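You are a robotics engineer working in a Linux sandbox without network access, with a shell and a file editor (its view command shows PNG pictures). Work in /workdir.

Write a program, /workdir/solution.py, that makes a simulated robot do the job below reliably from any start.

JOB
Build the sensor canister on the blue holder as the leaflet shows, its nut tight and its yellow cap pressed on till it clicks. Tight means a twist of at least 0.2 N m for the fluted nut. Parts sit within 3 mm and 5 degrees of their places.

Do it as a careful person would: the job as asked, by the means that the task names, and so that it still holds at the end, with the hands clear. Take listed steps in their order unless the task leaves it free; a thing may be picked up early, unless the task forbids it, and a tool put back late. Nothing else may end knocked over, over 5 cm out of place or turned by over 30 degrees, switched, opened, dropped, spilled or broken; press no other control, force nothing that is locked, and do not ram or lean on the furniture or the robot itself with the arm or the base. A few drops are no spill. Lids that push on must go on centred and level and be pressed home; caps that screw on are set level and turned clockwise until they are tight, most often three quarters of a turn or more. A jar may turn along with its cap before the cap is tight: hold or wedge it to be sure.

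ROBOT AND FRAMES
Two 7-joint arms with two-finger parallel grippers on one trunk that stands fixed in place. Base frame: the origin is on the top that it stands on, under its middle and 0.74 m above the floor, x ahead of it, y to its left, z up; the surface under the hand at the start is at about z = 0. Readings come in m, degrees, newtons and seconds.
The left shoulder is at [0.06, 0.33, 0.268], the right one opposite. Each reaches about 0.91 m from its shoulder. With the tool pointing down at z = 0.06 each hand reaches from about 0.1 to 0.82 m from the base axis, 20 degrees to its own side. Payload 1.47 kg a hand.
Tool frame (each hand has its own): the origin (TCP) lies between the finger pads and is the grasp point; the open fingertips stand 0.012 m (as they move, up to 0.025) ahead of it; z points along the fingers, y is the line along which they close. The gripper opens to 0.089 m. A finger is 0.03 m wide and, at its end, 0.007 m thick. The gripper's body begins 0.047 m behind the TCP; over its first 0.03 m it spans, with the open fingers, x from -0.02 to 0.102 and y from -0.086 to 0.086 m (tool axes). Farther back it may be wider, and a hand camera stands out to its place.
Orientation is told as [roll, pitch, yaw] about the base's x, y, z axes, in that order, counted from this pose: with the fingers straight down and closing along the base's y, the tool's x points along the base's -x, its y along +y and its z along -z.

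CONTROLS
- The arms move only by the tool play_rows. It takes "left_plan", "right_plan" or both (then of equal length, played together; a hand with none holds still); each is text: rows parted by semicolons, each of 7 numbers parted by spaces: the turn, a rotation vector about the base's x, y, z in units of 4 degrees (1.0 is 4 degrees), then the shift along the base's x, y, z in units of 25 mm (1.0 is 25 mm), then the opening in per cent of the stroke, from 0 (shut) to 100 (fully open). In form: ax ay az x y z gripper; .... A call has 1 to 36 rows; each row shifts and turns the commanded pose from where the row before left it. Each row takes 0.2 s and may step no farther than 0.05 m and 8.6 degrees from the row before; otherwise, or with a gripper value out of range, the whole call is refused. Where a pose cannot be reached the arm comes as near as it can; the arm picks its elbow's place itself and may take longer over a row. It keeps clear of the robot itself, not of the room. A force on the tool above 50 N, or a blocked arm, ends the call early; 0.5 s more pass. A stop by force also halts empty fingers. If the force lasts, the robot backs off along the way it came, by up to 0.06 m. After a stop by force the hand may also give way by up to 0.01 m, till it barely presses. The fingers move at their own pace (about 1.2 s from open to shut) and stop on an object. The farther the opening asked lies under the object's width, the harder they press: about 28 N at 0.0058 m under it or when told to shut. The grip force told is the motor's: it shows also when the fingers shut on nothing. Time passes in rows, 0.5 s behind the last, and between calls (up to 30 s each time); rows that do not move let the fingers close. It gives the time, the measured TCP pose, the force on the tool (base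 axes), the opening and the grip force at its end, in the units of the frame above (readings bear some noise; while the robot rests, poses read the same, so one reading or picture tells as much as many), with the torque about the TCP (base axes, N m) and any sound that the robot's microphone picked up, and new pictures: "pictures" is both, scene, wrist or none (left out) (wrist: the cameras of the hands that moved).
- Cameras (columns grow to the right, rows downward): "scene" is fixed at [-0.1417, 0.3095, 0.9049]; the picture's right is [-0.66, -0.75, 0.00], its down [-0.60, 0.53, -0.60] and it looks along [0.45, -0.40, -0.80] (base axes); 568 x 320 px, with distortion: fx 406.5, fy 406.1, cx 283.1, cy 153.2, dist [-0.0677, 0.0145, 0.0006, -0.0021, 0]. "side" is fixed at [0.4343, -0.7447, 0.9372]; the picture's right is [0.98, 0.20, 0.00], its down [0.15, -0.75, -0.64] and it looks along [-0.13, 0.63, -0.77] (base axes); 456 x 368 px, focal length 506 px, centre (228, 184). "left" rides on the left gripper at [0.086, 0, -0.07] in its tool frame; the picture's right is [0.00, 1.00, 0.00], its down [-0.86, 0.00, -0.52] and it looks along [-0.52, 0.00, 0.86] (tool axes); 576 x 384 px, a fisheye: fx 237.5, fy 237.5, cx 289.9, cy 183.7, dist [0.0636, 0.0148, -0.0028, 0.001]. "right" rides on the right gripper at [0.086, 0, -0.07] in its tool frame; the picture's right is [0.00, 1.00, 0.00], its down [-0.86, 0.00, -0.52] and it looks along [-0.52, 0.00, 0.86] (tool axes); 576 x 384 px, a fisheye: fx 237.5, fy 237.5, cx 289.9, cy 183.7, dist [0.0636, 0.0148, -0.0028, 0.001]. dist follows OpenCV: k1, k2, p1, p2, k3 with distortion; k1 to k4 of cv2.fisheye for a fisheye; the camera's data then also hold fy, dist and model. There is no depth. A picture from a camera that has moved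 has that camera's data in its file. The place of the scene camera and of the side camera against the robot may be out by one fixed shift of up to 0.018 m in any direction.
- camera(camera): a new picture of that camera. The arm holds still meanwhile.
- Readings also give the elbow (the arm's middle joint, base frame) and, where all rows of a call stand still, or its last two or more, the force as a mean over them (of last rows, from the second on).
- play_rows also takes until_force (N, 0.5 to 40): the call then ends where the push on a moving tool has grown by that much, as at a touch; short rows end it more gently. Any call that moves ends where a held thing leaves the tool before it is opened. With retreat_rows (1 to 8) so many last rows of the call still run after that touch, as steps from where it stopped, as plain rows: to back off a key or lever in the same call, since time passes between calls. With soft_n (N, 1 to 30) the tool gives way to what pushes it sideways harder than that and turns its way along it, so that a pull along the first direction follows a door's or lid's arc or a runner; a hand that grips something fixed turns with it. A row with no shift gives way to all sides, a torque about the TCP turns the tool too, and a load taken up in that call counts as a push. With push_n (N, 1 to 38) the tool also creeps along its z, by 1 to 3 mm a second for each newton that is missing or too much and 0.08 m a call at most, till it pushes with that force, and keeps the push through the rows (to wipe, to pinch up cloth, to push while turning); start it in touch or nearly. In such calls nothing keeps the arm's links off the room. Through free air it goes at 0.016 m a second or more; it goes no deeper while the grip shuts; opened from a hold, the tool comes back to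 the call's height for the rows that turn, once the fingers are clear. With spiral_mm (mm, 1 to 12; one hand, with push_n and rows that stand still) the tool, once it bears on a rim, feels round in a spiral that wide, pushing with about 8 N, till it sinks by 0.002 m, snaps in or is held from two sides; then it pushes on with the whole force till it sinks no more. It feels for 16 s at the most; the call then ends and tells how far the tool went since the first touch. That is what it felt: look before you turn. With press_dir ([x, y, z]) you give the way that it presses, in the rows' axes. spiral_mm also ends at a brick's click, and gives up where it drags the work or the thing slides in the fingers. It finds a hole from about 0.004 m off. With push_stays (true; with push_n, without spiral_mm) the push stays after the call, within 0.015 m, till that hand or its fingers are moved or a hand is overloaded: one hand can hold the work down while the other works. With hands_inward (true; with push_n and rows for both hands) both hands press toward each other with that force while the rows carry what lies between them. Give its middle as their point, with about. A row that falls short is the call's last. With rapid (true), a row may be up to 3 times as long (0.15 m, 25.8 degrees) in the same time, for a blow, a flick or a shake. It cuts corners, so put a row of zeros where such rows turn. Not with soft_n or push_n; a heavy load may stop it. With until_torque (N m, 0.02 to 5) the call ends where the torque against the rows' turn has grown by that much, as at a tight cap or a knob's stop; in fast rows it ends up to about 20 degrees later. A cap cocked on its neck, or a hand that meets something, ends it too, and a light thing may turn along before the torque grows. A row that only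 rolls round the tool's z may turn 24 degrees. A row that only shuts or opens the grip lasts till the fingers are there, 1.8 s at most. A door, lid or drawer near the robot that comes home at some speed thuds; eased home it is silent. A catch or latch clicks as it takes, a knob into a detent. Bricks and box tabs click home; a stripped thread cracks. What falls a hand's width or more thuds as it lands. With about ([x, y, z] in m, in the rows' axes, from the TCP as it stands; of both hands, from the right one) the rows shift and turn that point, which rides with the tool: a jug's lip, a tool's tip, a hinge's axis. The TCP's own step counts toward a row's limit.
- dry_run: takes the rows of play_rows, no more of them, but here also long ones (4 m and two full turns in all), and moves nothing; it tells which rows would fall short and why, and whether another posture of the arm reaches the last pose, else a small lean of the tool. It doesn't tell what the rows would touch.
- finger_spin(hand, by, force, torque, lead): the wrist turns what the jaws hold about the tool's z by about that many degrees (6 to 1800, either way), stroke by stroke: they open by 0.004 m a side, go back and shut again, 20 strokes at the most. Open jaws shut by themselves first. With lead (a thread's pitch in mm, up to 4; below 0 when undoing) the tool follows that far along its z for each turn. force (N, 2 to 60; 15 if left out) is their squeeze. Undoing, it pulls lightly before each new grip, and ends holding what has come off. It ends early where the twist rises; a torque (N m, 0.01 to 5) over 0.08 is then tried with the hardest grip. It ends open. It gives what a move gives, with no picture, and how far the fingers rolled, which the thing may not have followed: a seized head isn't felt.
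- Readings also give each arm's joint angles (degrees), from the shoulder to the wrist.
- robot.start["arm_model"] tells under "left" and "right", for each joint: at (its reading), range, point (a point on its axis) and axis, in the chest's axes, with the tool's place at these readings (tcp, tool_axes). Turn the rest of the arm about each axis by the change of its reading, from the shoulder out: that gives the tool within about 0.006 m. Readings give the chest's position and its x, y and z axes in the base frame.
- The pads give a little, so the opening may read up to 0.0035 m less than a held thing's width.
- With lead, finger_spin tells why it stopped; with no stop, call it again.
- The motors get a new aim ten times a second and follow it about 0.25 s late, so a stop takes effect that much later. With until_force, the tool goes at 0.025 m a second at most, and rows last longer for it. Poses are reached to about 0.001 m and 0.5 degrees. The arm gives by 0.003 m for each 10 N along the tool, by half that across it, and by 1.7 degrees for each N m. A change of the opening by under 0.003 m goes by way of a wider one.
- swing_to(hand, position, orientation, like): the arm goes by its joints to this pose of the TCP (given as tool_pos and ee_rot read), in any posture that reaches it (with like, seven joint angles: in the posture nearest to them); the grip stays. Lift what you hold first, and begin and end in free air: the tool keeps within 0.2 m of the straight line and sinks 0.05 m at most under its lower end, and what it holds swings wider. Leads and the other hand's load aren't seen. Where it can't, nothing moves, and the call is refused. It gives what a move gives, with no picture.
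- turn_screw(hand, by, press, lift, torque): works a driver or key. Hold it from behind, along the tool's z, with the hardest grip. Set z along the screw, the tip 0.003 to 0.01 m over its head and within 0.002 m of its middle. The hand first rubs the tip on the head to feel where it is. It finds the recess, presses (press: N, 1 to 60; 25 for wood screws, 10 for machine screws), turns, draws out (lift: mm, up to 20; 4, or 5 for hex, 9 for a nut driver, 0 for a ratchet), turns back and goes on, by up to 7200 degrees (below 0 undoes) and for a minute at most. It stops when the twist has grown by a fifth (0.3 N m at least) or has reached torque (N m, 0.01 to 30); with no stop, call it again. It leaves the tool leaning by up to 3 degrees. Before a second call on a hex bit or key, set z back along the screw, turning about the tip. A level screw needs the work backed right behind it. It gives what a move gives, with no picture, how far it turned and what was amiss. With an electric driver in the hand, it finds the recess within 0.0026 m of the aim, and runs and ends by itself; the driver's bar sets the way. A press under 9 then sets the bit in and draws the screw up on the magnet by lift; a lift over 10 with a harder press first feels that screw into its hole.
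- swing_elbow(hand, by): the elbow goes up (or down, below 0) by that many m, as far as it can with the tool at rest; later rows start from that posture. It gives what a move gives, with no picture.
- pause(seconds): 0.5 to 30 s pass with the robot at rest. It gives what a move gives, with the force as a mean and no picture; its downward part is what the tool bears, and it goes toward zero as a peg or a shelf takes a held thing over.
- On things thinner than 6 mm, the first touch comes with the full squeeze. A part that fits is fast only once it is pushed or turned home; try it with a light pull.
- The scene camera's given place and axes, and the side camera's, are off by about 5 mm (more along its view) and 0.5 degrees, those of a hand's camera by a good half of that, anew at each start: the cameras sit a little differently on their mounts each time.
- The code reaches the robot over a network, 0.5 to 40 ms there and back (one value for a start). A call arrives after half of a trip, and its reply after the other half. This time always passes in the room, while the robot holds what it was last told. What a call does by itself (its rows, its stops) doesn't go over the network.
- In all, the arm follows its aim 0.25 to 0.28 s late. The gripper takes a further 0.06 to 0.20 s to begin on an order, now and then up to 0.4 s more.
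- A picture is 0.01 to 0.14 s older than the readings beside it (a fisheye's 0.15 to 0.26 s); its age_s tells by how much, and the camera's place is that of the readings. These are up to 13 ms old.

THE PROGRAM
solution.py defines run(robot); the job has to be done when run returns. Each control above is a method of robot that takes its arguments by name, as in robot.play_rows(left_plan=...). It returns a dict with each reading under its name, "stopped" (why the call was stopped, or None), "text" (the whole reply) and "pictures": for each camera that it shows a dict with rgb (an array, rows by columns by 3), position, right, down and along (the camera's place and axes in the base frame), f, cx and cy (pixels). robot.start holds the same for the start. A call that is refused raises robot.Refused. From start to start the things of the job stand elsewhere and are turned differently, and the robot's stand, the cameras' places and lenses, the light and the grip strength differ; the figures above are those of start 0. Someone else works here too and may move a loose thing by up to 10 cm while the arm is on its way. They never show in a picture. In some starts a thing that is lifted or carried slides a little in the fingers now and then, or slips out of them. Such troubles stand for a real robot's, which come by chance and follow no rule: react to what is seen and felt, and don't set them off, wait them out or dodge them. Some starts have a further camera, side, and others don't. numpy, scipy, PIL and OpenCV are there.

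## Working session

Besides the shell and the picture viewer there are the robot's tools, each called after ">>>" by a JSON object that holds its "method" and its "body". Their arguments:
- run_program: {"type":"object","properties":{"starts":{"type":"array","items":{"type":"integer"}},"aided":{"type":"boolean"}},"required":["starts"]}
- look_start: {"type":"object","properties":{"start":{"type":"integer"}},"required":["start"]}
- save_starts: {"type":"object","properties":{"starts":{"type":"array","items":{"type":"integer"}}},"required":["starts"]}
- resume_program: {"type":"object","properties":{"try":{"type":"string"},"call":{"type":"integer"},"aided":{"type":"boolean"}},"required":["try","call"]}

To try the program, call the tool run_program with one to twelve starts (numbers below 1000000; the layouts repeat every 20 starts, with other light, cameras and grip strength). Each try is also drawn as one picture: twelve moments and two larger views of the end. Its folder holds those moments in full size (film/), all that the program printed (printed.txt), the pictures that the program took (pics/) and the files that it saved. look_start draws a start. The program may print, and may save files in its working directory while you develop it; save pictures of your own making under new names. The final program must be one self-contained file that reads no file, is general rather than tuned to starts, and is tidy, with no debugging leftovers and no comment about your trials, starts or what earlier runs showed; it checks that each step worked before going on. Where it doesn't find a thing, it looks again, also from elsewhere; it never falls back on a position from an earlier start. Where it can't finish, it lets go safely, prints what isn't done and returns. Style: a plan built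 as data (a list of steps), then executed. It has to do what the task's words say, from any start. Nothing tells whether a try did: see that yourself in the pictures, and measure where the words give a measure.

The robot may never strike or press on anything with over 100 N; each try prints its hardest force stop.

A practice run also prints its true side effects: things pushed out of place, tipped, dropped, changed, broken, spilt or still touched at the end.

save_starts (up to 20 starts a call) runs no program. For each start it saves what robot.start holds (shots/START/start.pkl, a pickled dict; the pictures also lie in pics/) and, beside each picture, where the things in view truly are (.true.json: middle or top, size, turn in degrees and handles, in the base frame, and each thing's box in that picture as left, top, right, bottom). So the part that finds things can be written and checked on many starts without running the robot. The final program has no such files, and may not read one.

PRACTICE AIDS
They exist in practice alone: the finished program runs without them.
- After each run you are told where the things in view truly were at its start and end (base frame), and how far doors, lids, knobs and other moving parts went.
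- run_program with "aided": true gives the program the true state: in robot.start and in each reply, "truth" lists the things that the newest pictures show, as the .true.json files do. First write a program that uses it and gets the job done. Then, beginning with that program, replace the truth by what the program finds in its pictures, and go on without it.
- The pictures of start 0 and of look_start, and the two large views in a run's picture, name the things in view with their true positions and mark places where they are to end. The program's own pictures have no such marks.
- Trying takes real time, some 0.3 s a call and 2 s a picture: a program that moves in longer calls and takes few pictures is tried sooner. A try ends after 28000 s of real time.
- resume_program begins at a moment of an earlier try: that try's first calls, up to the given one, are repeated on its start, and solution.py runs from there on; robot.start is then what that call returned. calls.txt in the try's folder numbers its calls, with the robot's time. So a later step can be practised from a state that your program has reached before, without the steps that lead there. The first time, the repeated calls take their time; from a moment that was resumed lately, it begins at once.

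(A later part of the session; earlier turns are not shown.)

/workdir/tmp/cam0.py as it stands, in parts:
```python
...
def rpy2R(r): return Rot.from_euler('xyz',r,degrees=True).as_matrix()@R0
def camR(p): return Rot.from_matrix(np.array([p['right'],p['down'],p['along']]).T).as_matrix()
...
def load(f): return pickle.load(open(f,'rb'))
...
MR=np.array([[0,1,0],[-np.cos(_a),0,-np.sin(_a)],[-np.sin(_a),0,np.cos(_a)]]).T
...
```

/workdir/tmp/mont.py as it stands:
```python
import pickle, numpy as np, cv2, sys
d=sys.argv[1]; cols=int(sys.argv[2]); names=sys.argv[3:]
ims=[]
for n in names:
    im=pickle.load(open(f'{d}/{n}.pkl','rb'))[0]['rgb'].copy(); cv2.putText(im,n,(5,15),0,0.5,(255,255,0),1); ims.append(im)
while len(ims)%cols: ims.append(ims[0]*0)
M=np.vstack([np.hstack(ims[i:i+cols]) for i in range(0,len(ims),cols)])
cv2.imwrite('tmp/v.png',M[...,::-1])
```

>>> {"method": "run_program", "body": {"starts": [1,2,4,5,6,7,9,10,11,12,13,14], "aided": true}}

```text
start 1: the program ran to its end; ended at 29 s after 22 calls; force stops 0; side effects: none; picture: runs/013_start1/film.png
truly, at the start (base frame, m): canister foot middle [0.223, 0.166, 0.079], turned -102.0 degrees; ballast disc middle [0.418, 0.145, 0.006], turned -162.0 degrees; ballast disc middle [0.414, 0.051, 0.006], turned -145.0 degrees; nylon spacer middle [0.249, 0.041, 0.005], turned -154.0 degrees; ring battery middle [0.307, 0.169, 0.007], turned -68.0 degrees; logger board middle [0.273, -0.03, 0.006], turned 29.0 degrees; force stave middle [0.392, -0.15, 0.054], turned -90.0 degrees; force stave middle [0.392, -0.205, 0.054], turned -90.0 degrees; force stave middle [0.392, -0.26, 0.054], turned -90.0 degrees; force stave middle [0.452, -0.15, 0.054], turned -90.0 degrees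; force stave middle [0.452, -0.205, 0.054], turned -90.0 degrees; force stave middle [0.452, -0.26, 0.054], turned -90.0 degrees; canister lid middle [0.288, -0.308, 0.012], turned 151.0 degrees; fluted nut middle [0.208, -0.33, 0.008], turned 18.0 degrees; marker cap middle [0.232, -0.217, 0.008], turned 7.0 degrees; tennis ball middle [0.35, -0.439, 0.037], turned -75.0 degrees
truly, at the end (base frame, m): canister foot middle [0.223, 0.166, 0.079], turned -102.0 degrees; ballast disc middle [0.418, 0.145, 0.006], turned -162.0 degrees; ballast disc middle [0.414, 0.051, 0.006], turned -145.0 degrees; nylon spacer middle [0.249, 0.041, 0.005], turned -154.0 degrees; ring battery middle [0.307, 0.169, 0.007], turned -68.0 degrees; logger board middle [0.273, -0.03, 0.006], turned 29.0 degrees; force stave middle [0.392, -0.15, 0.054], turned -90.0 degrees; force stave middle [0.392, -0.205, 0.054], turned -90.0 degrees; force stave middle [0.392, -0.26, 0.054], turned -90.0 degrees; force stave middle [0.452, -0.15, 0.054], turned -90.0 degrees; force stave middle [0.452, -0.205, 0.054], turned -90.0 degrees; force stave middle [0.452, -0.26, 0.054], turned -90.0 degrees; canister lid middle [0.288, -0.308, 0.012], turned 151.0 degrees; fluted nut middle [0.208, -0.33, 0.008], turned 18.0 degrees; marker cap middle [0.232, -0.217, 0.008], turned 7.0 degrees; leaflet middle [0.619, 0.044, 0.133], turned -91.0 degrees
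wall 1797902012.3866096 87.27522611618042

start 2: the program ran to its end; ended at 29 s after 22 calls; force stops 0; side effects: none; picture: runs/013_start2/film.png
truly, at the start (base frame, m): canister foot middle [0.209, -0.03, 0.079], turned -70.0 degrees; ballast disc middle [0.364, 0.076, 0.006], turned 13.0 degrees; ballast disc middle [0.291, 0.215, 0.006], turned -37.0 degrees; nylon spacer middle [0.183, 0.127, 0.005], turned -40.0 degrees; ring battery middle [0.532, 0.192, 0.007], turned -3.0 degrees; logger board middle [0.372, -0.073, 0.006], turned 118.0 degrees; force stave middle [0.342, -0.25, 0.054], turned -90.0 degrees; force stave middle [0.342, -0.305, 0.054], turned -90.0 degrees; force stave middle [0.342, -0.36, 0.054], turned -90.0 degrees; force stave middle [0.402, -0.25, 0.054], turned -90.0 degrees; force stave middle [0.402, -0.305, 0.054], turned -90.0 degrees; force stave middle [0.402, -0.36, 0.054], turned -90.0 degrees; canister lid middle [0.229, -0.415, 0.012], turned 28.0 degrees; fluted nut middle [0.209, -0.225, 0.008], turned 119.0 degrees; marker cap middle [0.427, -0.161, 0.008], turned -110.0 degrees; leaflet middle [0.574, -0.095, 0.133], turned -89.0 degrees
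truly, at the end (base frame, m): canister foot middle [0.209, -0.03, 0.079], turned -70.0 degrees; ballast disc middle [0.364, 0.076, 0.006], turned 13.0 degrees; ballast disc middle [0.291, 0.215, 0.006], turned -37.0 degrees; nylon spacer middle [0.183, 0.127, 0.005], turned -40.0 degrees; ring battery middle [0.532, 0.192, 0.007], turned -3.0 degrees; logger board middle [0.372, -0.073, 0.006], turned 118.0 degrees; force stave middle [0.342, -0.25, 0.054], turned -90.0 degrees; force stave middle [0.342, -0.305, 0.054], turned -90.0 degrees; force stave middle [0.342, -0.36, 0.054], turned -90.0 degrees; force stave middle [0.402, -0.25, 0.054], turned -90.0 degrees; force stave middle [0.402, -0.305, 0.054], turned -90.0 degrees; force stave middle [0.402, -0.36, 0.054], turned -90.0 degrees; canister lid middle [0.229, -0.415, 0.012], turned 28.0 degrees; fluted nut middle [0.209, -0.225, 0.008], turned 119.0 degrees; marker cap middle [0.427, -0.161, 0.008], turned -110.0 degrees; leaflet middle [0.574, -0.095, 0.133], turned -89.0 degrees
wall 1797902065.0705957 92.03778290748596

start 4: the program ran to its end; ended at 29 s after 22 calls; force stops 0; side effects: none; picture: runs/013_start4/film.png
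truly, at the start (base frame, m): canister foot middle [0.384, 0.285, 0.079], turned -74.0 degrees; ballast disc middle [0.094, 0.117, 0.006], turned 170.0 degrees; ballast disc middle [0.367, 0.068, 0.006], turned -42.0 degrees; nylon spacer middle [0.357, 0.134, 0.005], turned 160.0 degrees; ring battery middle [0.26, -0.077, 0.007], turned -148.0 degrees; logger board middle [0.22, 0.021, 0.006], turned 33.0 degrees; force stave middle [0.392, -0.2, 0.054], turned -90.0 degrees; force stave middle [0.392, -0.255, 0.054], turned -90.0 degrees; force stave middle [0.392, -0.31, 0.054], turned -90.0 degrees; force stave middle [0.452, -0.2, 0.054], turned -90.0 degrees; force stave middle [0.452, -0.255, 0.054], turned -90.0 degrees; force stave middle [0.452, -0.31, 0.054], turned -90.0 degrees; canister lid middle [0.436, -0.05, 0.012], turned 66.0 degrees; fluted nut middle [0.342, -0.158, 0.008], turned 136.0 degrees; marker cap middle [0.324, -0.342, 0.008], turned 147.0 degrees; leaflet middle [0.619, -0.111, 0.133], turned -91.0 degrees
truly, at the end (base frame, m): canister foot middle [0.384, 0.285, 0.079], turned -74.0 degrees; ballast disc middle [0.094, 0.117, 0.006], turned 170.0 degrees; ballast disc middle [0.367, 0.068, 0.006], turned -42.0 degrees; nylon spacer middle [0.357, 0.134, 0.005], turned 160.0 degrees; ring battery middle [0.26, -0.077, 0.007], turned -148.0 degrees; logger board middle [0.22, 0.021, 0.006], turned 33.0 degrees; force stave middle [0.392, -0.2, 0.054], turned -90.0 degrees; force stave middle [0.392, -0.255, 0.054], turned -90.0 degrees; force stave middle [0.392, -0.31, 0.054], turned -90.0 degrees; force stave middle [0.452, -0.2, 0.054], turned -90.0 degrees; force stave middle [0.452, -0.255, 0.054], turned -90.0 degrees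; force stave middle [0.452, -0.31, 0.054], turned -90.0 degrees; canister lid middle [0.436, -0.05, 0.012], turned 66.0 degrees; fluted nut middle [0.342, -0.158, 0.008], turned 136.0 degrees; marker cap middle [0.324, -0.342, 0.008], turned 147.0 degrees; leaflet middle [0.619, -0.111, 0.133], turned -91.0 degrees
wall 1797902067.7292888 89.46557116508484

start 5: the program ran to its end; ended at 30 s after 22 calls; force stops 0; side effects: none; picture: runs/013_start5/film.png
truly, at the start (base frame, m): canister foot middle [0.11, -0.201, 0.079], turned 115.0 degrees; ballast disc middle [0.192, -0.015, 0.006], turned -54.0 degrees; ballast disc middle [0.285, -0.325, 0.006], turned 136.0 degrees; nylon spacer middle [0.247, 0.104, 0.005], turned -107.0 degrees; ring battery middle [0.484, -0.315, 0.007], turned 90.0 degrees; logger board middle [0.275, -0.042, 0.006], turned -5.0 degrees; force stave middle [0.56, -0.288, 0.054], turned -45.0 degrees; force stave middle [0.599, -0.327, 0.054], turned -45.0 degrees; force stave middle [0.638, -0.366, 0.054], turned -45.0 degrees; force stave middle [0.602, -0.246, 0.054], turned -45.0 degrees; force stave middle [0.641, -0.285, 0.054], turned -45.0 degrees; force stave middle [0.68, -0.324, 0.054], turned -45.0 degrees; canister lid middle [0.493, -0.585, 0.012], turned -96.0 degrees; fluted nut middle [0.405, -0.297, 0.008], turned -58.0 degrees; marker cap middle [0.506, -0.206, 0.008], turned -74.0 degrees; leaflet middle [0.626, -0.01, 0.133], turned -45.0 degrees
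truly, at the end (base frame, m): canister foot middle [0.11, -0.201, 0.079], turned 115.0 degrees; ballast disc middle [0.192, -0.015, 0.006], turned -54.0 degrees; ballast disc middle [0.285, -0.325, 0.006], turned 136.0 degrees; nylon spacer middle [0.247, 0.104, 0.005], turned -107.0 degrees; ring battery middle [0.484, -0.315, 0.007], turned 90.0 degrees; logger board middle [0.275, -0.042, 0.006], turned -5.0 degrees; force stave middle [0.56, -0.288, 0.054], turned -45.0 degrees; force stave middle [0.599, -0.327, 0.054], turned -45.0 degrees; force stave middle [0.638, -0.366, 0.054], turned -45.0 degrees; force stave middle [0.602, -0.246, 0.054], turned -45.0 degrees; force stave middle [0.641, -0.285, 0.054], turned -45.0 degrees; force stave middle [0.68, -0.324, 0.054], turned -45.0 degrees; canister lid middle [0.493, -0.585, 0.012], turned -96.0 degrees; fluted nut middle [0.405, -0.297, 0.008], turned -58.0 degrees; marker cap middle [0.506, -0.206, 0.008], turned -74.0 degrees; leaflet middle [0.626, -0.01, 0.133], turned -45.0 degrees
wall 1797902123.4663506 80.72077441215515

start 6: the program ran to its end; ended at 30 s after 22 calls; force stops 0; side effects: none; picture: runs/013_start6/film.png
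truly, at the start (base frame, m): canister foot middle [0.206, 0.297, 0.079], turned 122.0 degrees; ballast disc middle [0.437, 0.003, 0.006], turned -79.0 degrees; ballast disc middle [0.292, 0.135, 0.006], turned 84.0 degrees; nylon spacer middle [0.395, 0.097, 0.005], turned 35.0 degrees; ring battery middle [0.445, -0.067, 0.007], turned 179.0 degrees; logger board middle [0.254, 0.047, 0.006], turned 65.0 degrees; force stave middle [0.392, -0.15, 0.054], turned -90.0 degrees; force stave middle [0.392, -0.205, 0.054], turned -90.0 degrees; force stave middle [0.392, -0.26, 0.054], turned -90.0 degrees; force stave middle [0.452, -0.15, 0.054], turned -90.0 degrees; force stave middle [0.452, -0.205, 0.054], turned -90.0 degrees; force stave middle [0.452, -0.26, 0.054], turned -90.0 degrees; canister lid middle [0.147, 0.001, 0.012], turned 95.0 degrees; fluted nut middle [0.229, -0.082, 0.008], turned 126.0 degrees; marker cap middle [0.461, -0.317, 0.008], turned 95.0 degrees; leaflet middle [0.599, -0.057, 0.133], turned -87.0 degrees
truly, at the end (base frame, m): canister foot middle [0.206, 0.297, 0.079], turned 122.0 degrees; ballast disc middle [0.437, 0.003, 0.006], turned -79.0 degrees; ballast disc middle [0.292, 0.135, 0.006], turned 84.0 degrees; nylon spacer middle [0.395, 0.097, 0.005], turned 35.0 degrees; ring battery middle [0.445, -0.067, 0.007], turned 179.0 degrees; logger board middle [0.254, 0.047, 0.006], turned 65.0 degrees; force stave middle [0.392, -0.15, 0.054], turned -90.0 degrees; force stave middle [0.392, -0.205, 0.054], turned -90.0 degrees; force stave middle [0.392, -0.26, 0.054], turned -90.0 degrees; force stave middle [0.452, -0.15, 0.054], turned -90.0 degrees; force stave middle [0.452, -0.205, 0.054], turned -90.0 degrees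; force stave middle [0.452, -0.26, 0.054], turned -90.0 degrees; canister lid middle [0.147, 0.001, 0.012], turned 95.0 degrees; fluted nut middle [0.229, -0.082, 0.008], turned 126.0 degrees; marker cap middle [0.461, -0.317, 0.008], turned 95.0 degrees; leaflet middle [0.599, -0.057, 0.133], turned -87.0 degrees
wall 1797902126.1676412 83.06807446479797

start 7: the program ran to its end; ended at 30 s after 22 calls; force stops 0; side effects: none; picture: runs/013_start7/film.png
truly, at the start (base frame, m): canister foot middle [0.46, -0.134, 0.079], turned 178.0 degrees; ballast disc middle [0.292, -0.118, 0.006], turned 80.0 degrees; ballast disc middle [0.364, -0.296, 0.006], turned -177.0 degrees; nylon spacer middle [0.362, -0.09, 0.005], turned 95.0 degrees; ring battery middle [0.228, -0.053, 0.007], turned -154.0 degrees; logger board middle [0.118, -0.016, 0.006], turned -145.0 degrees; force stave middle [0.56, -0.288, 0.054], turned -45.0 degrees; force stave middle [0.599, -0.327, 0.054], turned -45.0 degrees; force stave middle [0.638, -0.366, 0.054], turned -45.0 degrees; force stave middle [0.602, -0.246, 0.054], turned -45.0 degrees; force stave middle [0.641, -0.285, 0.054], turned -45.0 degrees; force stave middle [0.68, -0.324, 0.054], turned -45.0 degrees; canister lid middle [0.468, -0.479, 0.012], turned 54.0 degrees; fluted nut middle [0.483, -0.319, 0.008], turned -108.0 degrees; marker cap middle [0.586, -0.458, 0.008], turned -34.0 degrees; leaflet middle [0.636, -0.045, 0.133], turned -49.0 degrees
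truly, at the end (base frame, m): canister foot middle [0.46, -0.134, 0.079], turned 178.0 degrees; ballast disc middle [0.292, -0.118, 0.006], turned 80.0 degrees; ballast disc middle [0.364, -0.296, 0.006], turned -177.0 degrees; nylon spacer middle [0.362, -0.09, 0.005], turned 95.0 degrees; ring battery middle [0.228, -0.053, 0.007], turned -154.0 degrees; logger board middle [0.118, -0.016, 0.006], turned -145.0 degrees; force stave middle [0.56, -0.288, 0.054], turned -45.0 degrees; force stave middle [0.599, -0.327, 0.054], turned -45.0 degrees; force stave middle [0.638, -0.366, 0.054], turned -45.0 degrees; force stave middle [0.602, -0.246, 0.054], turned -45.0 degrees; force stave middle [0.641, -0.285, 0.054], turned -45.0 degrees; force stave middle [0.68, -0.324, 0.054], turned -45.0 degrees; canister lid middle [0.468, -0.479, 0.012], turned 54.0 degrees; fluted nut middle [0.483, -0.319, 0.008], turned -108.0 degrees; marker cap middle [0.586, -0.458, 0.008], turned -34.0 degrees; leaflet middle [0.636, -0.045, 0.133], turned -49.0 degrees
wall 1797902123.0059052 79.93456220626831

start 9: the program ran to its end; ended at 29 s after 22 calls; force stops 0; side effects: none; picture: runs/013_start9/film.png
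truly, at the start (base frame, m): canister foot middle [0.162, 0.047, 0.079], turned 105.0 degrees; ballast disc middle [0.365, -0.108, 0.006], turned -130.0 degrees; ballast disc middle [0.12, -0.096, 0.006], turned -114.0 degrees; nylon spacer middle [0.392, 0.01, 0.005], turned 114.0 degrees; ring battery middle [0.301, 0.062, 0.007], turned -72.0 degrees; logger board middle [0.223, -0.085, 0.006], turned -132.0 degrees; force stave middle [0.342, -0.25, 0.054], turned -90.0 degrees; force stave middle [0.342, -0.305, 0.054], turned -90.0 degrees; force stave middle [0.342, -0.36, 0.054], turned -90.0 degrees; force stave middle [0.402, -0.25, 0.054], turned -90.0 degrees; force stave middle [0.402, -0.305, 0.054], turned -90.0 degrees; force stave middle [0.402, -0.36, 0.054], turned -90.0 degrees; canister lid middle [0.228, -0.26, 0.012], turned -172.0 degrees; fluted nut middle [0.195, -0.152, 0.008], turned 167.0 degrees; marker cap middle [0.452, -0.213, 0.008], turned -62.0 degrees; leaflet middle [0.586, -0.1, 0.133], turned -90.0 degrees
truly, at the end (base frame, m): canister foot middle [0.162, 0.047, 0.079], turned 105.0 degrees; ballast disc middle [0.365, -0.108, 0.006], turned -130.0 degrees; ballast disc middle [0.12, -0.096, 0.006], turned -114.0 degrees; nylon spacer middle [0.392, 0.01, 0.005], turned 114.0 degrees; ring battery middle [0.301, 0.062, 0.007], turned -72.0 degrees; logger board middle [0.223, -0.085, 0.006], turned -132.0 degrees; force stave middle [0.342, -0.25, 0.054], turned -90.0 degrees; force stave middle [0.342, -0.305, 0.054], turned -90.0 degrees; force stave middle [0.342, -0.36, 0.054], turned -90.0 degrees; force stave middle [0.402, -0.25, 0.054], turned -90.0 degrees; force stave middle [0.402, -0.305, 0.054], turned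 -90.0 degrees; force stave middle [0.402, -0.36, 0.054], turned -90.0 degrees; canister lid middle [0.228, -0.26, 0.012], turned -172.0 degrees; fluted nut middle [0.195, -0.152, 0.008], turned 167.0 degrees; marker cap middle [0.452, -0.213, 0.008], turned -62.0 degrees; leaflet middle [0.586, -0.1, 0.133], turned -90.0 degrees
wall 1797902011.9974358 88.86235904693604

start 10: the program ran to its end; ended at 29 s after 22 calls; force stops 0; side effects: none; picture: runs/013_start10/film.png
truly, at the start (base frame, m): canister foot middle [0.318, 0.115, 0.079], turned -134.0 degrees; ballast disc middle [0.201, 0.026, 0.006], turned -5.0 degrees; ballast disc middle [0.313, 0.231, 0.006], turned -135.0 degrees; nylon spacer middle [0.15, -0.165, 0.005], turned 153.0 degrees; ring battery middle [0.401, 0.273, 0.007], turned 122.0 degrees; logger board middle [0.267, 0.299, 0.006], turned 47.0 degrees; force stave middle [0.342, -0.2, 0.054], turned -90.0 degrees; force stave middle [0.342, -0.255, 0.054], turned -90.0 degrees; force stave middle [0.342, -0.31, 0.054], turned -90.0 degrees; force stave middle [0.402, -0.2, 0.054], turned -90.0 degrees; force stave middle [0.402, -0.255, 0.054], turned -90.0 degrees; force stave middle [0.402, -0.31, 0.054], turned -90.0 degrees; canister lid middle [0.152, 0.118, 0.012], turned -127.0 degrees; fluted nut middle [0.407, -0.048, 0.008], turned -96.0 degrees; marker cap middle [0.248, -0.302, 0.008], turned -76.0 degrees; leaflet middle [0.578, -0.06, 0.133], turned -90.0 degrees
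truly, at the end (base frame, m): canister foot middle [0.318, 0.115, 0.079], turned -134.0 degrees; ballast disc middle [0.201, 0.026, 0.006], turned -5.0 degrees; ballast disc middle [0.313, 0.231, 0.006], turned -135.0 degrees; nylon spacer middle [0.15, -0.165, 0.005], turned 153.0 degrees; ring battery middle [0.401, 0.273, 0.007], turned 122.0 degrees; logger board middle [0.267, 0.299, 0.006], turned 47.0 degrees; force stave middle [0.342, -0.2, 0.054], turned -90.0 degrees; force stave middle [0.342, -0.255, 0.054], turned -90.0 degrees; force stave middle [0.342, -0.31, 0.054], turned -90.0 degrees; force stave middle [0.402, -0.2, 0.054], turned -90.0 degrees; force stave middle [0.402, -0.255, 0.054], turned -90.0 degrees; force stave middle [0.402, -0.31, 0.054], turned -90.0 degrees; canister lid middle [0.152, 0.118, 0.012], turned -127.0 degrees; fluted nut middle [0.407, -0.048, 0.008], turned -96.0 degrees; marker cap middle [0.248, -0.302, 0.008], turned -76.0 degrees; leaflet middle [0.578, -0.06, 0.133], turned -90.0 degrees
wall 1797902063.6922836 90.2119243144989

start 11: the program ran to its end; ended at 30 s after 22 calls; force stops 0; side effects: none; picture: runs/013_start11/film.png
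truly, at the start (base frame, m): canister foot middle [0.328, -0.197, 0.079], turned -132.0 degrees; ballast disc middle [0.209, -0.119, 0.006], turned 171.0 degrees; ballast disc middle [0.097, -0.169, 0.006], turned -142.0 degrees; nylon spacer middle [0.425, -0.309, 0.005], turned 0.0 degrees; ring battery middle [0.349, -0.117, 0.007], turned -145.0 degrees; logger board middle [0.413, -0.091, 0.006], turned 30.0 degrees; force stave middle [0.56, -0.288, 0.054], turned -45.0 degrees; force stave middle [0.599, -0.327, 0.054], turned -45.0 degrees; force stave middle [0.638, -0.366, 0.054], turned -45.0 degrees; force stave middle [0.602, -0.246, 0.054], turned -45.0 degrees; force stave middle [0.641, -0.285, 0.054], turned -45.0 degrees; force stave middle [0.68, -0.324, 0.054], turned -45.0 degrees; canister lid middle [0.452, -0.462, 0.012], turned -57.0 degrees; fluted nut middle [0.487, -0.566, 0.008], turned 42.0 degrees; marker cap middle [0.457, -0.351, 0.008], turned -131.0 degrees; leaflet middle [0.546, 0.03, 0.133], turned -42.0 degrees
truly, at the end (base frame, m): canister foot middle [0.328, -0.197, 0.079], turned -132.0 degrees; ballast disc middle [0.209, -0.119, 0.006], turned 171.0 degrees; ballast disc middle [0.097, -0.169, 0.006], turned -142.0 degrees; nylon spacer middle [0.425, -0.309, 0.005], turned 0.0 degrees; ring battery middle [0.349, -0.117, 0.007], turned -145.0 degrees; logger board middle [0.413, -0.091, 0.006], turned 30.0 degrees; force stave middle [0.56, -0.288, 0.054], turned -45.0 degrees; force stave middle [0.599, -0.327, 0.054], turned -45.0 degrees; force stave middle [0.638, -0.366, 0.054], turned -45.0 degrees; force stave middle [0.602, -0.246, 0.054], turned -45.0 degrees; force stave middle [0.641, -0.285, 0.054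], turned -45.0 degrees; force stave middle [0.68, -0.324, 0.054], turned -45.0 degrees; canister lid middle [0.452, -0.462, 0.012], turned -57.0 degrees; fluted nut middle [0.487, -0.566, 0.008], turned 42.0 degrees; marker cap middle [0.457, -0.351, 0.008], turned -131.0 degrees; leaflet middle [0.546, 0.03, 0.133], turned -42.0 degrees
wall 1797902016.0925844 90.41181874275208

start 12: the program ran to its end; ended at 29 s after 22 calls; force stops 0; side effects: none; picture: runs/013_start12/film.png
truly, at the start (base frame, m): canister foot middle [0.363, -0.12, 0.079], turned 89.0 degrees; ballast disc middle [0.439, -0.337, 0.006], turned 102.0 degrees; ballast disc middle [0.207, -0.089, 0.006], turned -3.0 degrees; nylon spacer middle [0.271, 0.046, 0.005], turned 43.0 degrees; ring battery middle [0.518, -0.136, 0.007], turned 93.0 degrees; logger board middle [0.302, -0.265, 0.006], turned -144.0 degrees; force stave middle [0.56, -0.288, 0.054], turned -45.0 degrees; force stave middle [0.599, -0.327, 0.054], turned -45.0 degrees; force stave middle [0.638, -0.366, 0.054], turned -45.0 degrees; force stave middle [0.602, -0.246, 0.054], turned -45.0 degrees; force stave middle [0.641, -0.285, 0.054], turned -45.0 degrees; force stave middle [0.68, -0.324, 0.054], turned -45.0 degrees; canister lid middle [0.536, -0.487, 0.012], turned -93.0 degrees; fluted nut middle [0.521, -0.354, 0.008], turned 20.0 degrees; marker cap middle [0.409, -0.397, 0.008], turned -15.0 degrees; leaflet middle [0.596, 0.005, 0.133], turned -43.0 degrees
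truly, at the end (base frame, m): canister foot middle [0.363, -0.12, 0.079], turned 89.0 degrees; ballast disc middle [0.439, -0.337, 0.006], turned 102.0 degrees; ballast disc middle [0.207, -0.089, 0.006], turned -3.0 degrees; nylon spacer middle [0.271, 0.046, 0.005], turned 43.0 degrees; ring battery middle [0.518, -0.136, 0.007], turned 93.0 degrees; logger board middle [0.302, -0.265, 0.006], turned -144.0 degrees; force stave middle [0.56, -0.288, 0.054], turned -45.0 degrees; force stave middle [0.599, -0.327, 0.054], turned -45.0 degrees; force stave middle [0.638, -0.366, 0.054], turned -45.0 degrees; force stave middle [0.602, -0.246, 0.054], turned -45.0 degrees; force stave middle [0.641, -0.285, 0.054], turned -45.0 degrees; force stave middle [0.68, -0.324, 0.054], turned -45.0 degrees; canister lid middle [0.536, -0.487, 0.012], turned -93.0 degrees; fluted nut middle [0.521, -0.354, 0.008], turned 20.0 degrees; marker cap middle [0.409, -0.397, 0.008], turned -15.0 degrees; leaflet middle [0.596, 0.005, 0.133], turned -43.0 degrees
wall 1797902072.0813673 89.69123482704163

start 13: the program ran to its end; ended at 29 s after 22 calls; force stops 0; side effects: none; picture: runs/013_start13/film.png
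truly, at the start (base frame, m): canister foot middle [0.253, 0.077, 0.079], turned -41.0 degrees; ballast disc middle [0.409, 0.162, 0.006], turned 143.0 degrees; ballast disc middle [0.207, 0.231, 0.006], turned 155.0 degrees; nylon spacer middle [0.407, -0.268, 0.005], turned 24.0 degrees; ring battery middle [0.176, -0.055, 0.007], turned -145.0 degrees; logger board middle [0.388, -0.126, 0.006], turned 150.0 degrees; force stave middle [0.292, -0.25, 0.054], turned -90.0 degrees; force stave middle [0.292, -0.305, 0.054], turned -90.0 degrees; force stave middle [0.292, -0.36, 0.054], turned -90.0 degrees; force stave middle [0.352, -0.25, 0.054], turned -90.0 degrees; force stave middle [0.352, -0.305, 0.054], turned -90.0 degrees; force stave middle [0.352, -0.36, 0.054], turned -90.0 degrees; canister lid middle [0.152, -0.149, 0.012], turned -102.0 degrees; fluted nut middle [0.217, -0.322, 0.008], turned 132.0 degrees; marker cap middle [0.195, -0.388, 0.008], turned 159.0 degrees; tennis ball middle [0.287, -0.557, 0.037], turned -113.0 degrees
truly, at the end (base frame, m): canister foot middle [0.253, 0.077, 0.079], turned -41.0 degrees; ballast disc middle [0.409, 0.162, 0.006], turned 143.0 degrees; ballast disc middle [0.207, 0.231, 0.006], turned 155.0 degrees; nylon spacer middle [0.407, -0.268, 0.005], turned 24.0 degrees; ring battery middle [0.176, -0.055, 0.007], turned -145.0 degrees; logger board middle [0.388, -0.126, 0.006], turned 150.0 degrees; force stave middle [0.292, -0.25, 0.054], turned -90.0 degrees; force stave middle [0.292, -0.305, 0.054], turned -90.0 degrees; force stave middle [0.292, -0.36, 0.054], turned -90.0 degrees; force stave middle [0.352, -0.25, 0.054], turned -90.0 degrees; force stave middle [0.352, -0.305, 0.054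], turned -90.0 degrees; force stave middle [0.352, -0.36, 0.054], turned -90.0 degrees; canister lid middle [0.152, -0.149, 0.012], turned -102.0 degrees; fluted nut middle [0.217, -0.322, 0.008], turned 132.0 degrees; marker cap middle [0.195, -0.388, 0.008], turned 159.0 degrees; leaflet middle [0.536, -0.1, 0.133], turned -90.0 degrees
wall 1797902014.2548368 90.80635190010071

start 14: the program ran to its end; ended at 30 s after 22 calls; force stops 0; side effects: none; picture: runs/013_start14/film.png
truly, at the start (base frame, m): canister foot middle [0.221, 0.202, 0.079], turned 106.0 degrees; ballast disc middle [0.316, 0.144, 0.006], turned 52.0 degrees; ballast disc middle [0.423, -0.125, 0.006], turned 63.0 degrees; nylon spacer middle [0.375, -0.055, 0.005], turned -108.0 degrees; ring battery middle [0.412, 0.02, 0.007], turned -113.0 degrees; logger board middle [0.137, 0.01, 0.006], turned 53.0 degrees; force stave middle [0.342, -0.25, 0.054], turned -90.0 degrees; force stave middle [0.342, -0.305, 0.054], turned -90.0 degrees; force stave middle [0.342, -0.36, 0.054], turned -90.0 degrees; force stave middle [0.402, -0.25, 0.054], turned -90.0 degrees; force stave middle [0.402, -0.305, 0.054], turned -90.0 degrees; force stave middle [0.402, -0.36, 0.054], turned -90.0 degrees; canister lid middle [0.223, -0.128, 0.012], turned -74.0 degrees; fluted nut middle [0.223, -0.391, 0.008], turned -28.0 degrees; marker cap middle [0.145, -0.248, 0.008], turned -25.0 degrees; leaflet middle [0.586, -0.1, 0.133], turned -90.0 degrees
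truly, at the end (base frame, m): canister foot middle [0.221, 0.202, 0.079], turned 106.0 degrees; ballast disc middle [0.316, 0.144, 0.006], turned 52.0 degrees; ballast disc middle [0.423, -0.125, 0.006], turned 63.0 degrees; nylon spacer middle [0.375, -0.055, 0.005], turned -108.0 degrees; ring battery middle [0.412, 0.02, 0.007], turned -113.0 degrees; logger board middle [0.137, 0.01, 0.006], turned 53.0 degrees; force stave middle [0.342, -0.25, 0.054], turned -90.0 degrees; force stave middle [0.342, -0.305, 0.054], turned -90.0 degrees; force stave middle [0.342, -0.36, 0.054], turned -90.0 degrees; force stave middle [0.402, -0.25, 0.054], turned -90.0 degrees; force stave middle [0.402, -0.305, 0.054], turned -90.0 degrees; force stave middle [0.402, -0.36, 0.054], turned -90.0 degrees; canister lid middle [0.223, -0.128, 0.012], turned -74.0 degrees; fluted nut middle [0.223, -0.391, 0.008], turned -28.0 degrees; marker cap middle [0.145, -0.248, 0.008], turned -25.0 degrees; leaflet middle [0.586, -0.1, 0.133], turned -90.0 degrees
wall 1797902127.6140194 82.34101247787476
```

```bash
cd /workdir; cat tmp/load.txt | head -12; df -h /workdir | tail -1
```

```text
Mem:            3984         275        3697          13         228        3709
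 01:13:03 up  2:30,  0 users,  load average: 0.08, 0.08, 0.04
Mem:            3984         272        3735          13         193        3712
 01:13:18 up  2:31,  0 users,  load average: 0.06, 0.08, 0.04
Mem:            3984         405        3510          13         285        3579
 01:13:33 up  2:31,  0 users,  load average: 0.04, 0.08, 0.04
Mem:            3984         480        3430          13         290        3504
 01:13:48 up  2:31,  0 users,  load average: 0.10, 0.09, 0.04
Mem:            3984         479        3436          13         285        3504
 01:14:03 up  2:31,  0 users,  load average: 0.23, 0.12, 0.05
Mem:            3984         486        3430          13         284        3498
 01:14:18 up  2:32,  0 users,  load average: 0.26, 0.13, 0.06
/dev/vda        252G  1.8G   80G   3% /
```

```bash
cd /workdir
sed -n '/^def run/,$p' runs/009_start4/solution.py; sed -n '/^def run/,$p' runs/008_start4/solution.py; python - <<'E'
import pickle,numpy as np,sys
sys.path.insert(0,'tmp')
from cam0 import *
for d in ('012_start0','013_start5'):
  for n in ('R1','R2','RN1','L1','LN1'):
    p,l=load(f'runs/{d}/{n}.pkl'); h='right' if n[0]=='R' else 'left'
    T=rpy2R(l[h+'_ee_rot']); print(n,(T.T@(p['position']-l[h+'_tool_pos'])*1000).round(2),Rot.from_matrix((T@MR).T@camR(p)).as_rotvec(degrees=True).round(2),p.get('age_s'),l['t'])
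print({k:v for k,v in p.items() if k!='rgb'}); print(l['text'][:600])
E
```

```text
def run(robot):
    b=Bot3(robot); h='right'
    H=np.array([0.357,-0.05,0])
    def tr(n): print([t for t in b.last['truth'] if n in t['name']])
    b.swing(h,[0.4,-0.05,0.24],ori(165)); b.move(h,g=48,hold=4)
    b.view(h,'lidA',[0.436,-0.05,0.02],165,0,0.27,-12)
    R=ori(165,-12); G=np.array([0.003,0,0.0245])
    p=np.array([0.436,-0.05,0.0175])-R@G
    b.swing(h,p+[0.0,0,0.2],R); b.move(h,p+[0,0,0.04],step=0.01); b.pic(h,'lidB'); b.down(h,p[2],4)
    b.move(h,g=0); b.err(h,'grip'); b.move(h,p+[0.0,0,0.01],step=0.005); b.move(h,p+[0.015,0,0.03],step=0.005); b.move(h,p+[0.015,0,0.2],step=0.01,hold=3); b.err(h,'lift'); b.pic(h,'lidC')
    b.swing('left',[0.38,0.2,0.25],ori(-90)); b.view('left','lidunder',[0.45,-0.05,0.205],-70,-80,0.2,-10)
    b.swing('left',[0.35,0.4,0.3],ori(0))
    p=H+[0,0,0.0175+0.166]-R@G
    b.move(h,p+[0,0,0.01],step=0.01); b.move(h,p,step=0.003,hold=1); b.err(h,'over')
    b.down(h,p[2]-0.07,8,0.001); b.move(h,hold=3); b.err(h); b.pic(h,'lidD'); tr('lid')
    b.move(h,g=48,hold=1); b.move(h,p+[0,0,0.04],step=0.01); b.pic(h,'lidE'); tr('lid')
    b.pick(h,[0.342,-0.158],75,0.026,0.002); b.pic(h,'nutA')
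    b.swing(h,H+[0,0,0.22],ori(90)); b.move(h,H+[0,0,0.194],step=0.005,hold=1); b.err(h,'over')
    b.down(h,0.15,5,0.0005); b.move(h,hold=3); b.err(h); b.pic(h,'nutB'); tr('nut')
    print(b.last['text'])
def run(robot):
    print(list(robot.start))
    b=Bot3(robot); h='right'
    H=np.array([0.357,-0.05,0])
    TH=30; th=np.radians(TH)
    # stave top centre in tool frame: corner (15,25.2) is 14 deep and 4.6 to the camera side
    up=np.array([-np.sin(th),0,-np.cos(th)]); side=np.array([np.cos(th),0,-np.sin(th)])
    G=np.array([0.015,0,0.0252])+up*0.014-side*0.0046
    print(G)
    S=[(0.392,-0.2),(0.392,-0.255),(0.392,-0.31),(0.452,-0.2),(0.452,-0.255),(0.452,-0.31)]
    b.move(h,g=22,hold=5)
    b.view(h,'rackA',[0.422,-0.255,0.08],90,0,0.15,-15)
    b.view(h,'rackB',[0.422,-0.255,0.08],-90,0,0.15,-15)
    b.view(h,'rackC',[0.422,-0.255,0.06],-30,-20,0.19,-5)
    for k,(xy,phi,opt) in enumerate(zip(S,(0,60,120,180,240,300),(-1,-1,-1,1,1,1))):
        R=ori(90*opt,-TH); print((R@up).round(2))
        p=np.array([*xy,0.104])-R@G
        b.swing(h,p+[0,0,0.08],R); b.move(h,p+[0,0,0.025],g=20,step=0.01,hold=1); b.pic(h,'pre%d'%k); b.down(h,p[2],4,tag='pick')
        b.move(h,g=0); b.err(h,'grip'); b.move(h,p+[0,0,0.03],step=0.004); b.move(h,p+[0,0,0.175],step=0.02)
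        R=ori(phi-90*opt,-TH); a=np.radians(phi)
        p=H+0.0255*np.array([np.cos(a),np.sin(a),0])+[0,0,0.134]-R@G
        b.swing(h,p+[0,0,0.14],R); b.move(h,p+[0,0,0.02],step=0.01); b.move(h,p+[0,0,0.005],step=0.002,hold=1); b.err(h,'over'); b.pic(h,'over%d'%k)
        print([t for t in b.last['truth'] if 'stave' in t['name'] and t['centre'][1]>-0.1])
        b.down(h,p[2]-0.03,4,0.0005); print('top z',b.pose(h)[0][2]+(R@G)[2])
        b.move(h,g=13,hold=2); b.err(h,'release')
        b.move(h,p+[0,0,0.02],step=0.004); b.pic(h,'after%d'%k); b.move(h,p+[0,0,0.09],step=0.02)
    print([t for t in b.last['truth'] if 'stave' in t['name'] and t['centre'][1]>-0.1])
    b.view(h,'top',H+[0,0,0.12],90,0,0.14,-25)
R1 [ 8.657e+01 -2.000e-02 -6.980e+01] [ 0.09 -0.08 -0.05] 0.19 3.1
R2 [ 86.26   0.58 -69.66] [ 0.1   0.02 -0.  ] 0.21 18.6
RN1 [ 85.96  -0.23 -69.95] [ 0.06  0.04 -0.  ] 0.216 24.3
L1 [ 86.38   0.83 -69.44] [ 0.05 -0.03 -0.01] 0.177 6.6
LN1 [ 85.41   0.29 -70.  ] [ 0.09  0.03 -0.02] 0.167 10.5
R1 [ 8.622e+01 -2.000e-02 -6.961e+01] [ 0.01 -0.03  0.06] 0.196 3.6
R2 [ 86.7    0.15 -69.58] [-0.03 -0.08  0.06] 0.198 19.7
RN1 [ 8.630e+01  1.000e-02 -6.985e+01] [ 0.1  -0.09 -0.01] 0.204 25.5
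L1 [ 86.23   0.69 -69.61] [-0.06  0.08 -0.01] 0.153 7.0
LN1 [ 85.51   0.44 -69.7 ] [-0.01 -0.13  0.06] 0.177 11.5
{'position': array([ 0.3965, -0.1096,  0.2698]), 'right': array([ 0.5661, -0.8244,  0.0021]), 'down': array([-0.7057, -0.4833,  0.5181]), 'along': array([-0.4261, -0.2948, -0.8553]), 'f': 237.5, 'cx': 289.9, 'cy': 183.7, 'fy': 237.5, 'dist': array([ 0.0636,  0.0148, -0.0028,  0.001 ]), 'model': 'fisheye', 'age_s': 0.177}
taken
```

```bash
cd /workdir; python tmp/mont.py runs/004_start2 3 foot0 lid0 nut0 board0 spacer0 rack0
```

```text
(no output)
```

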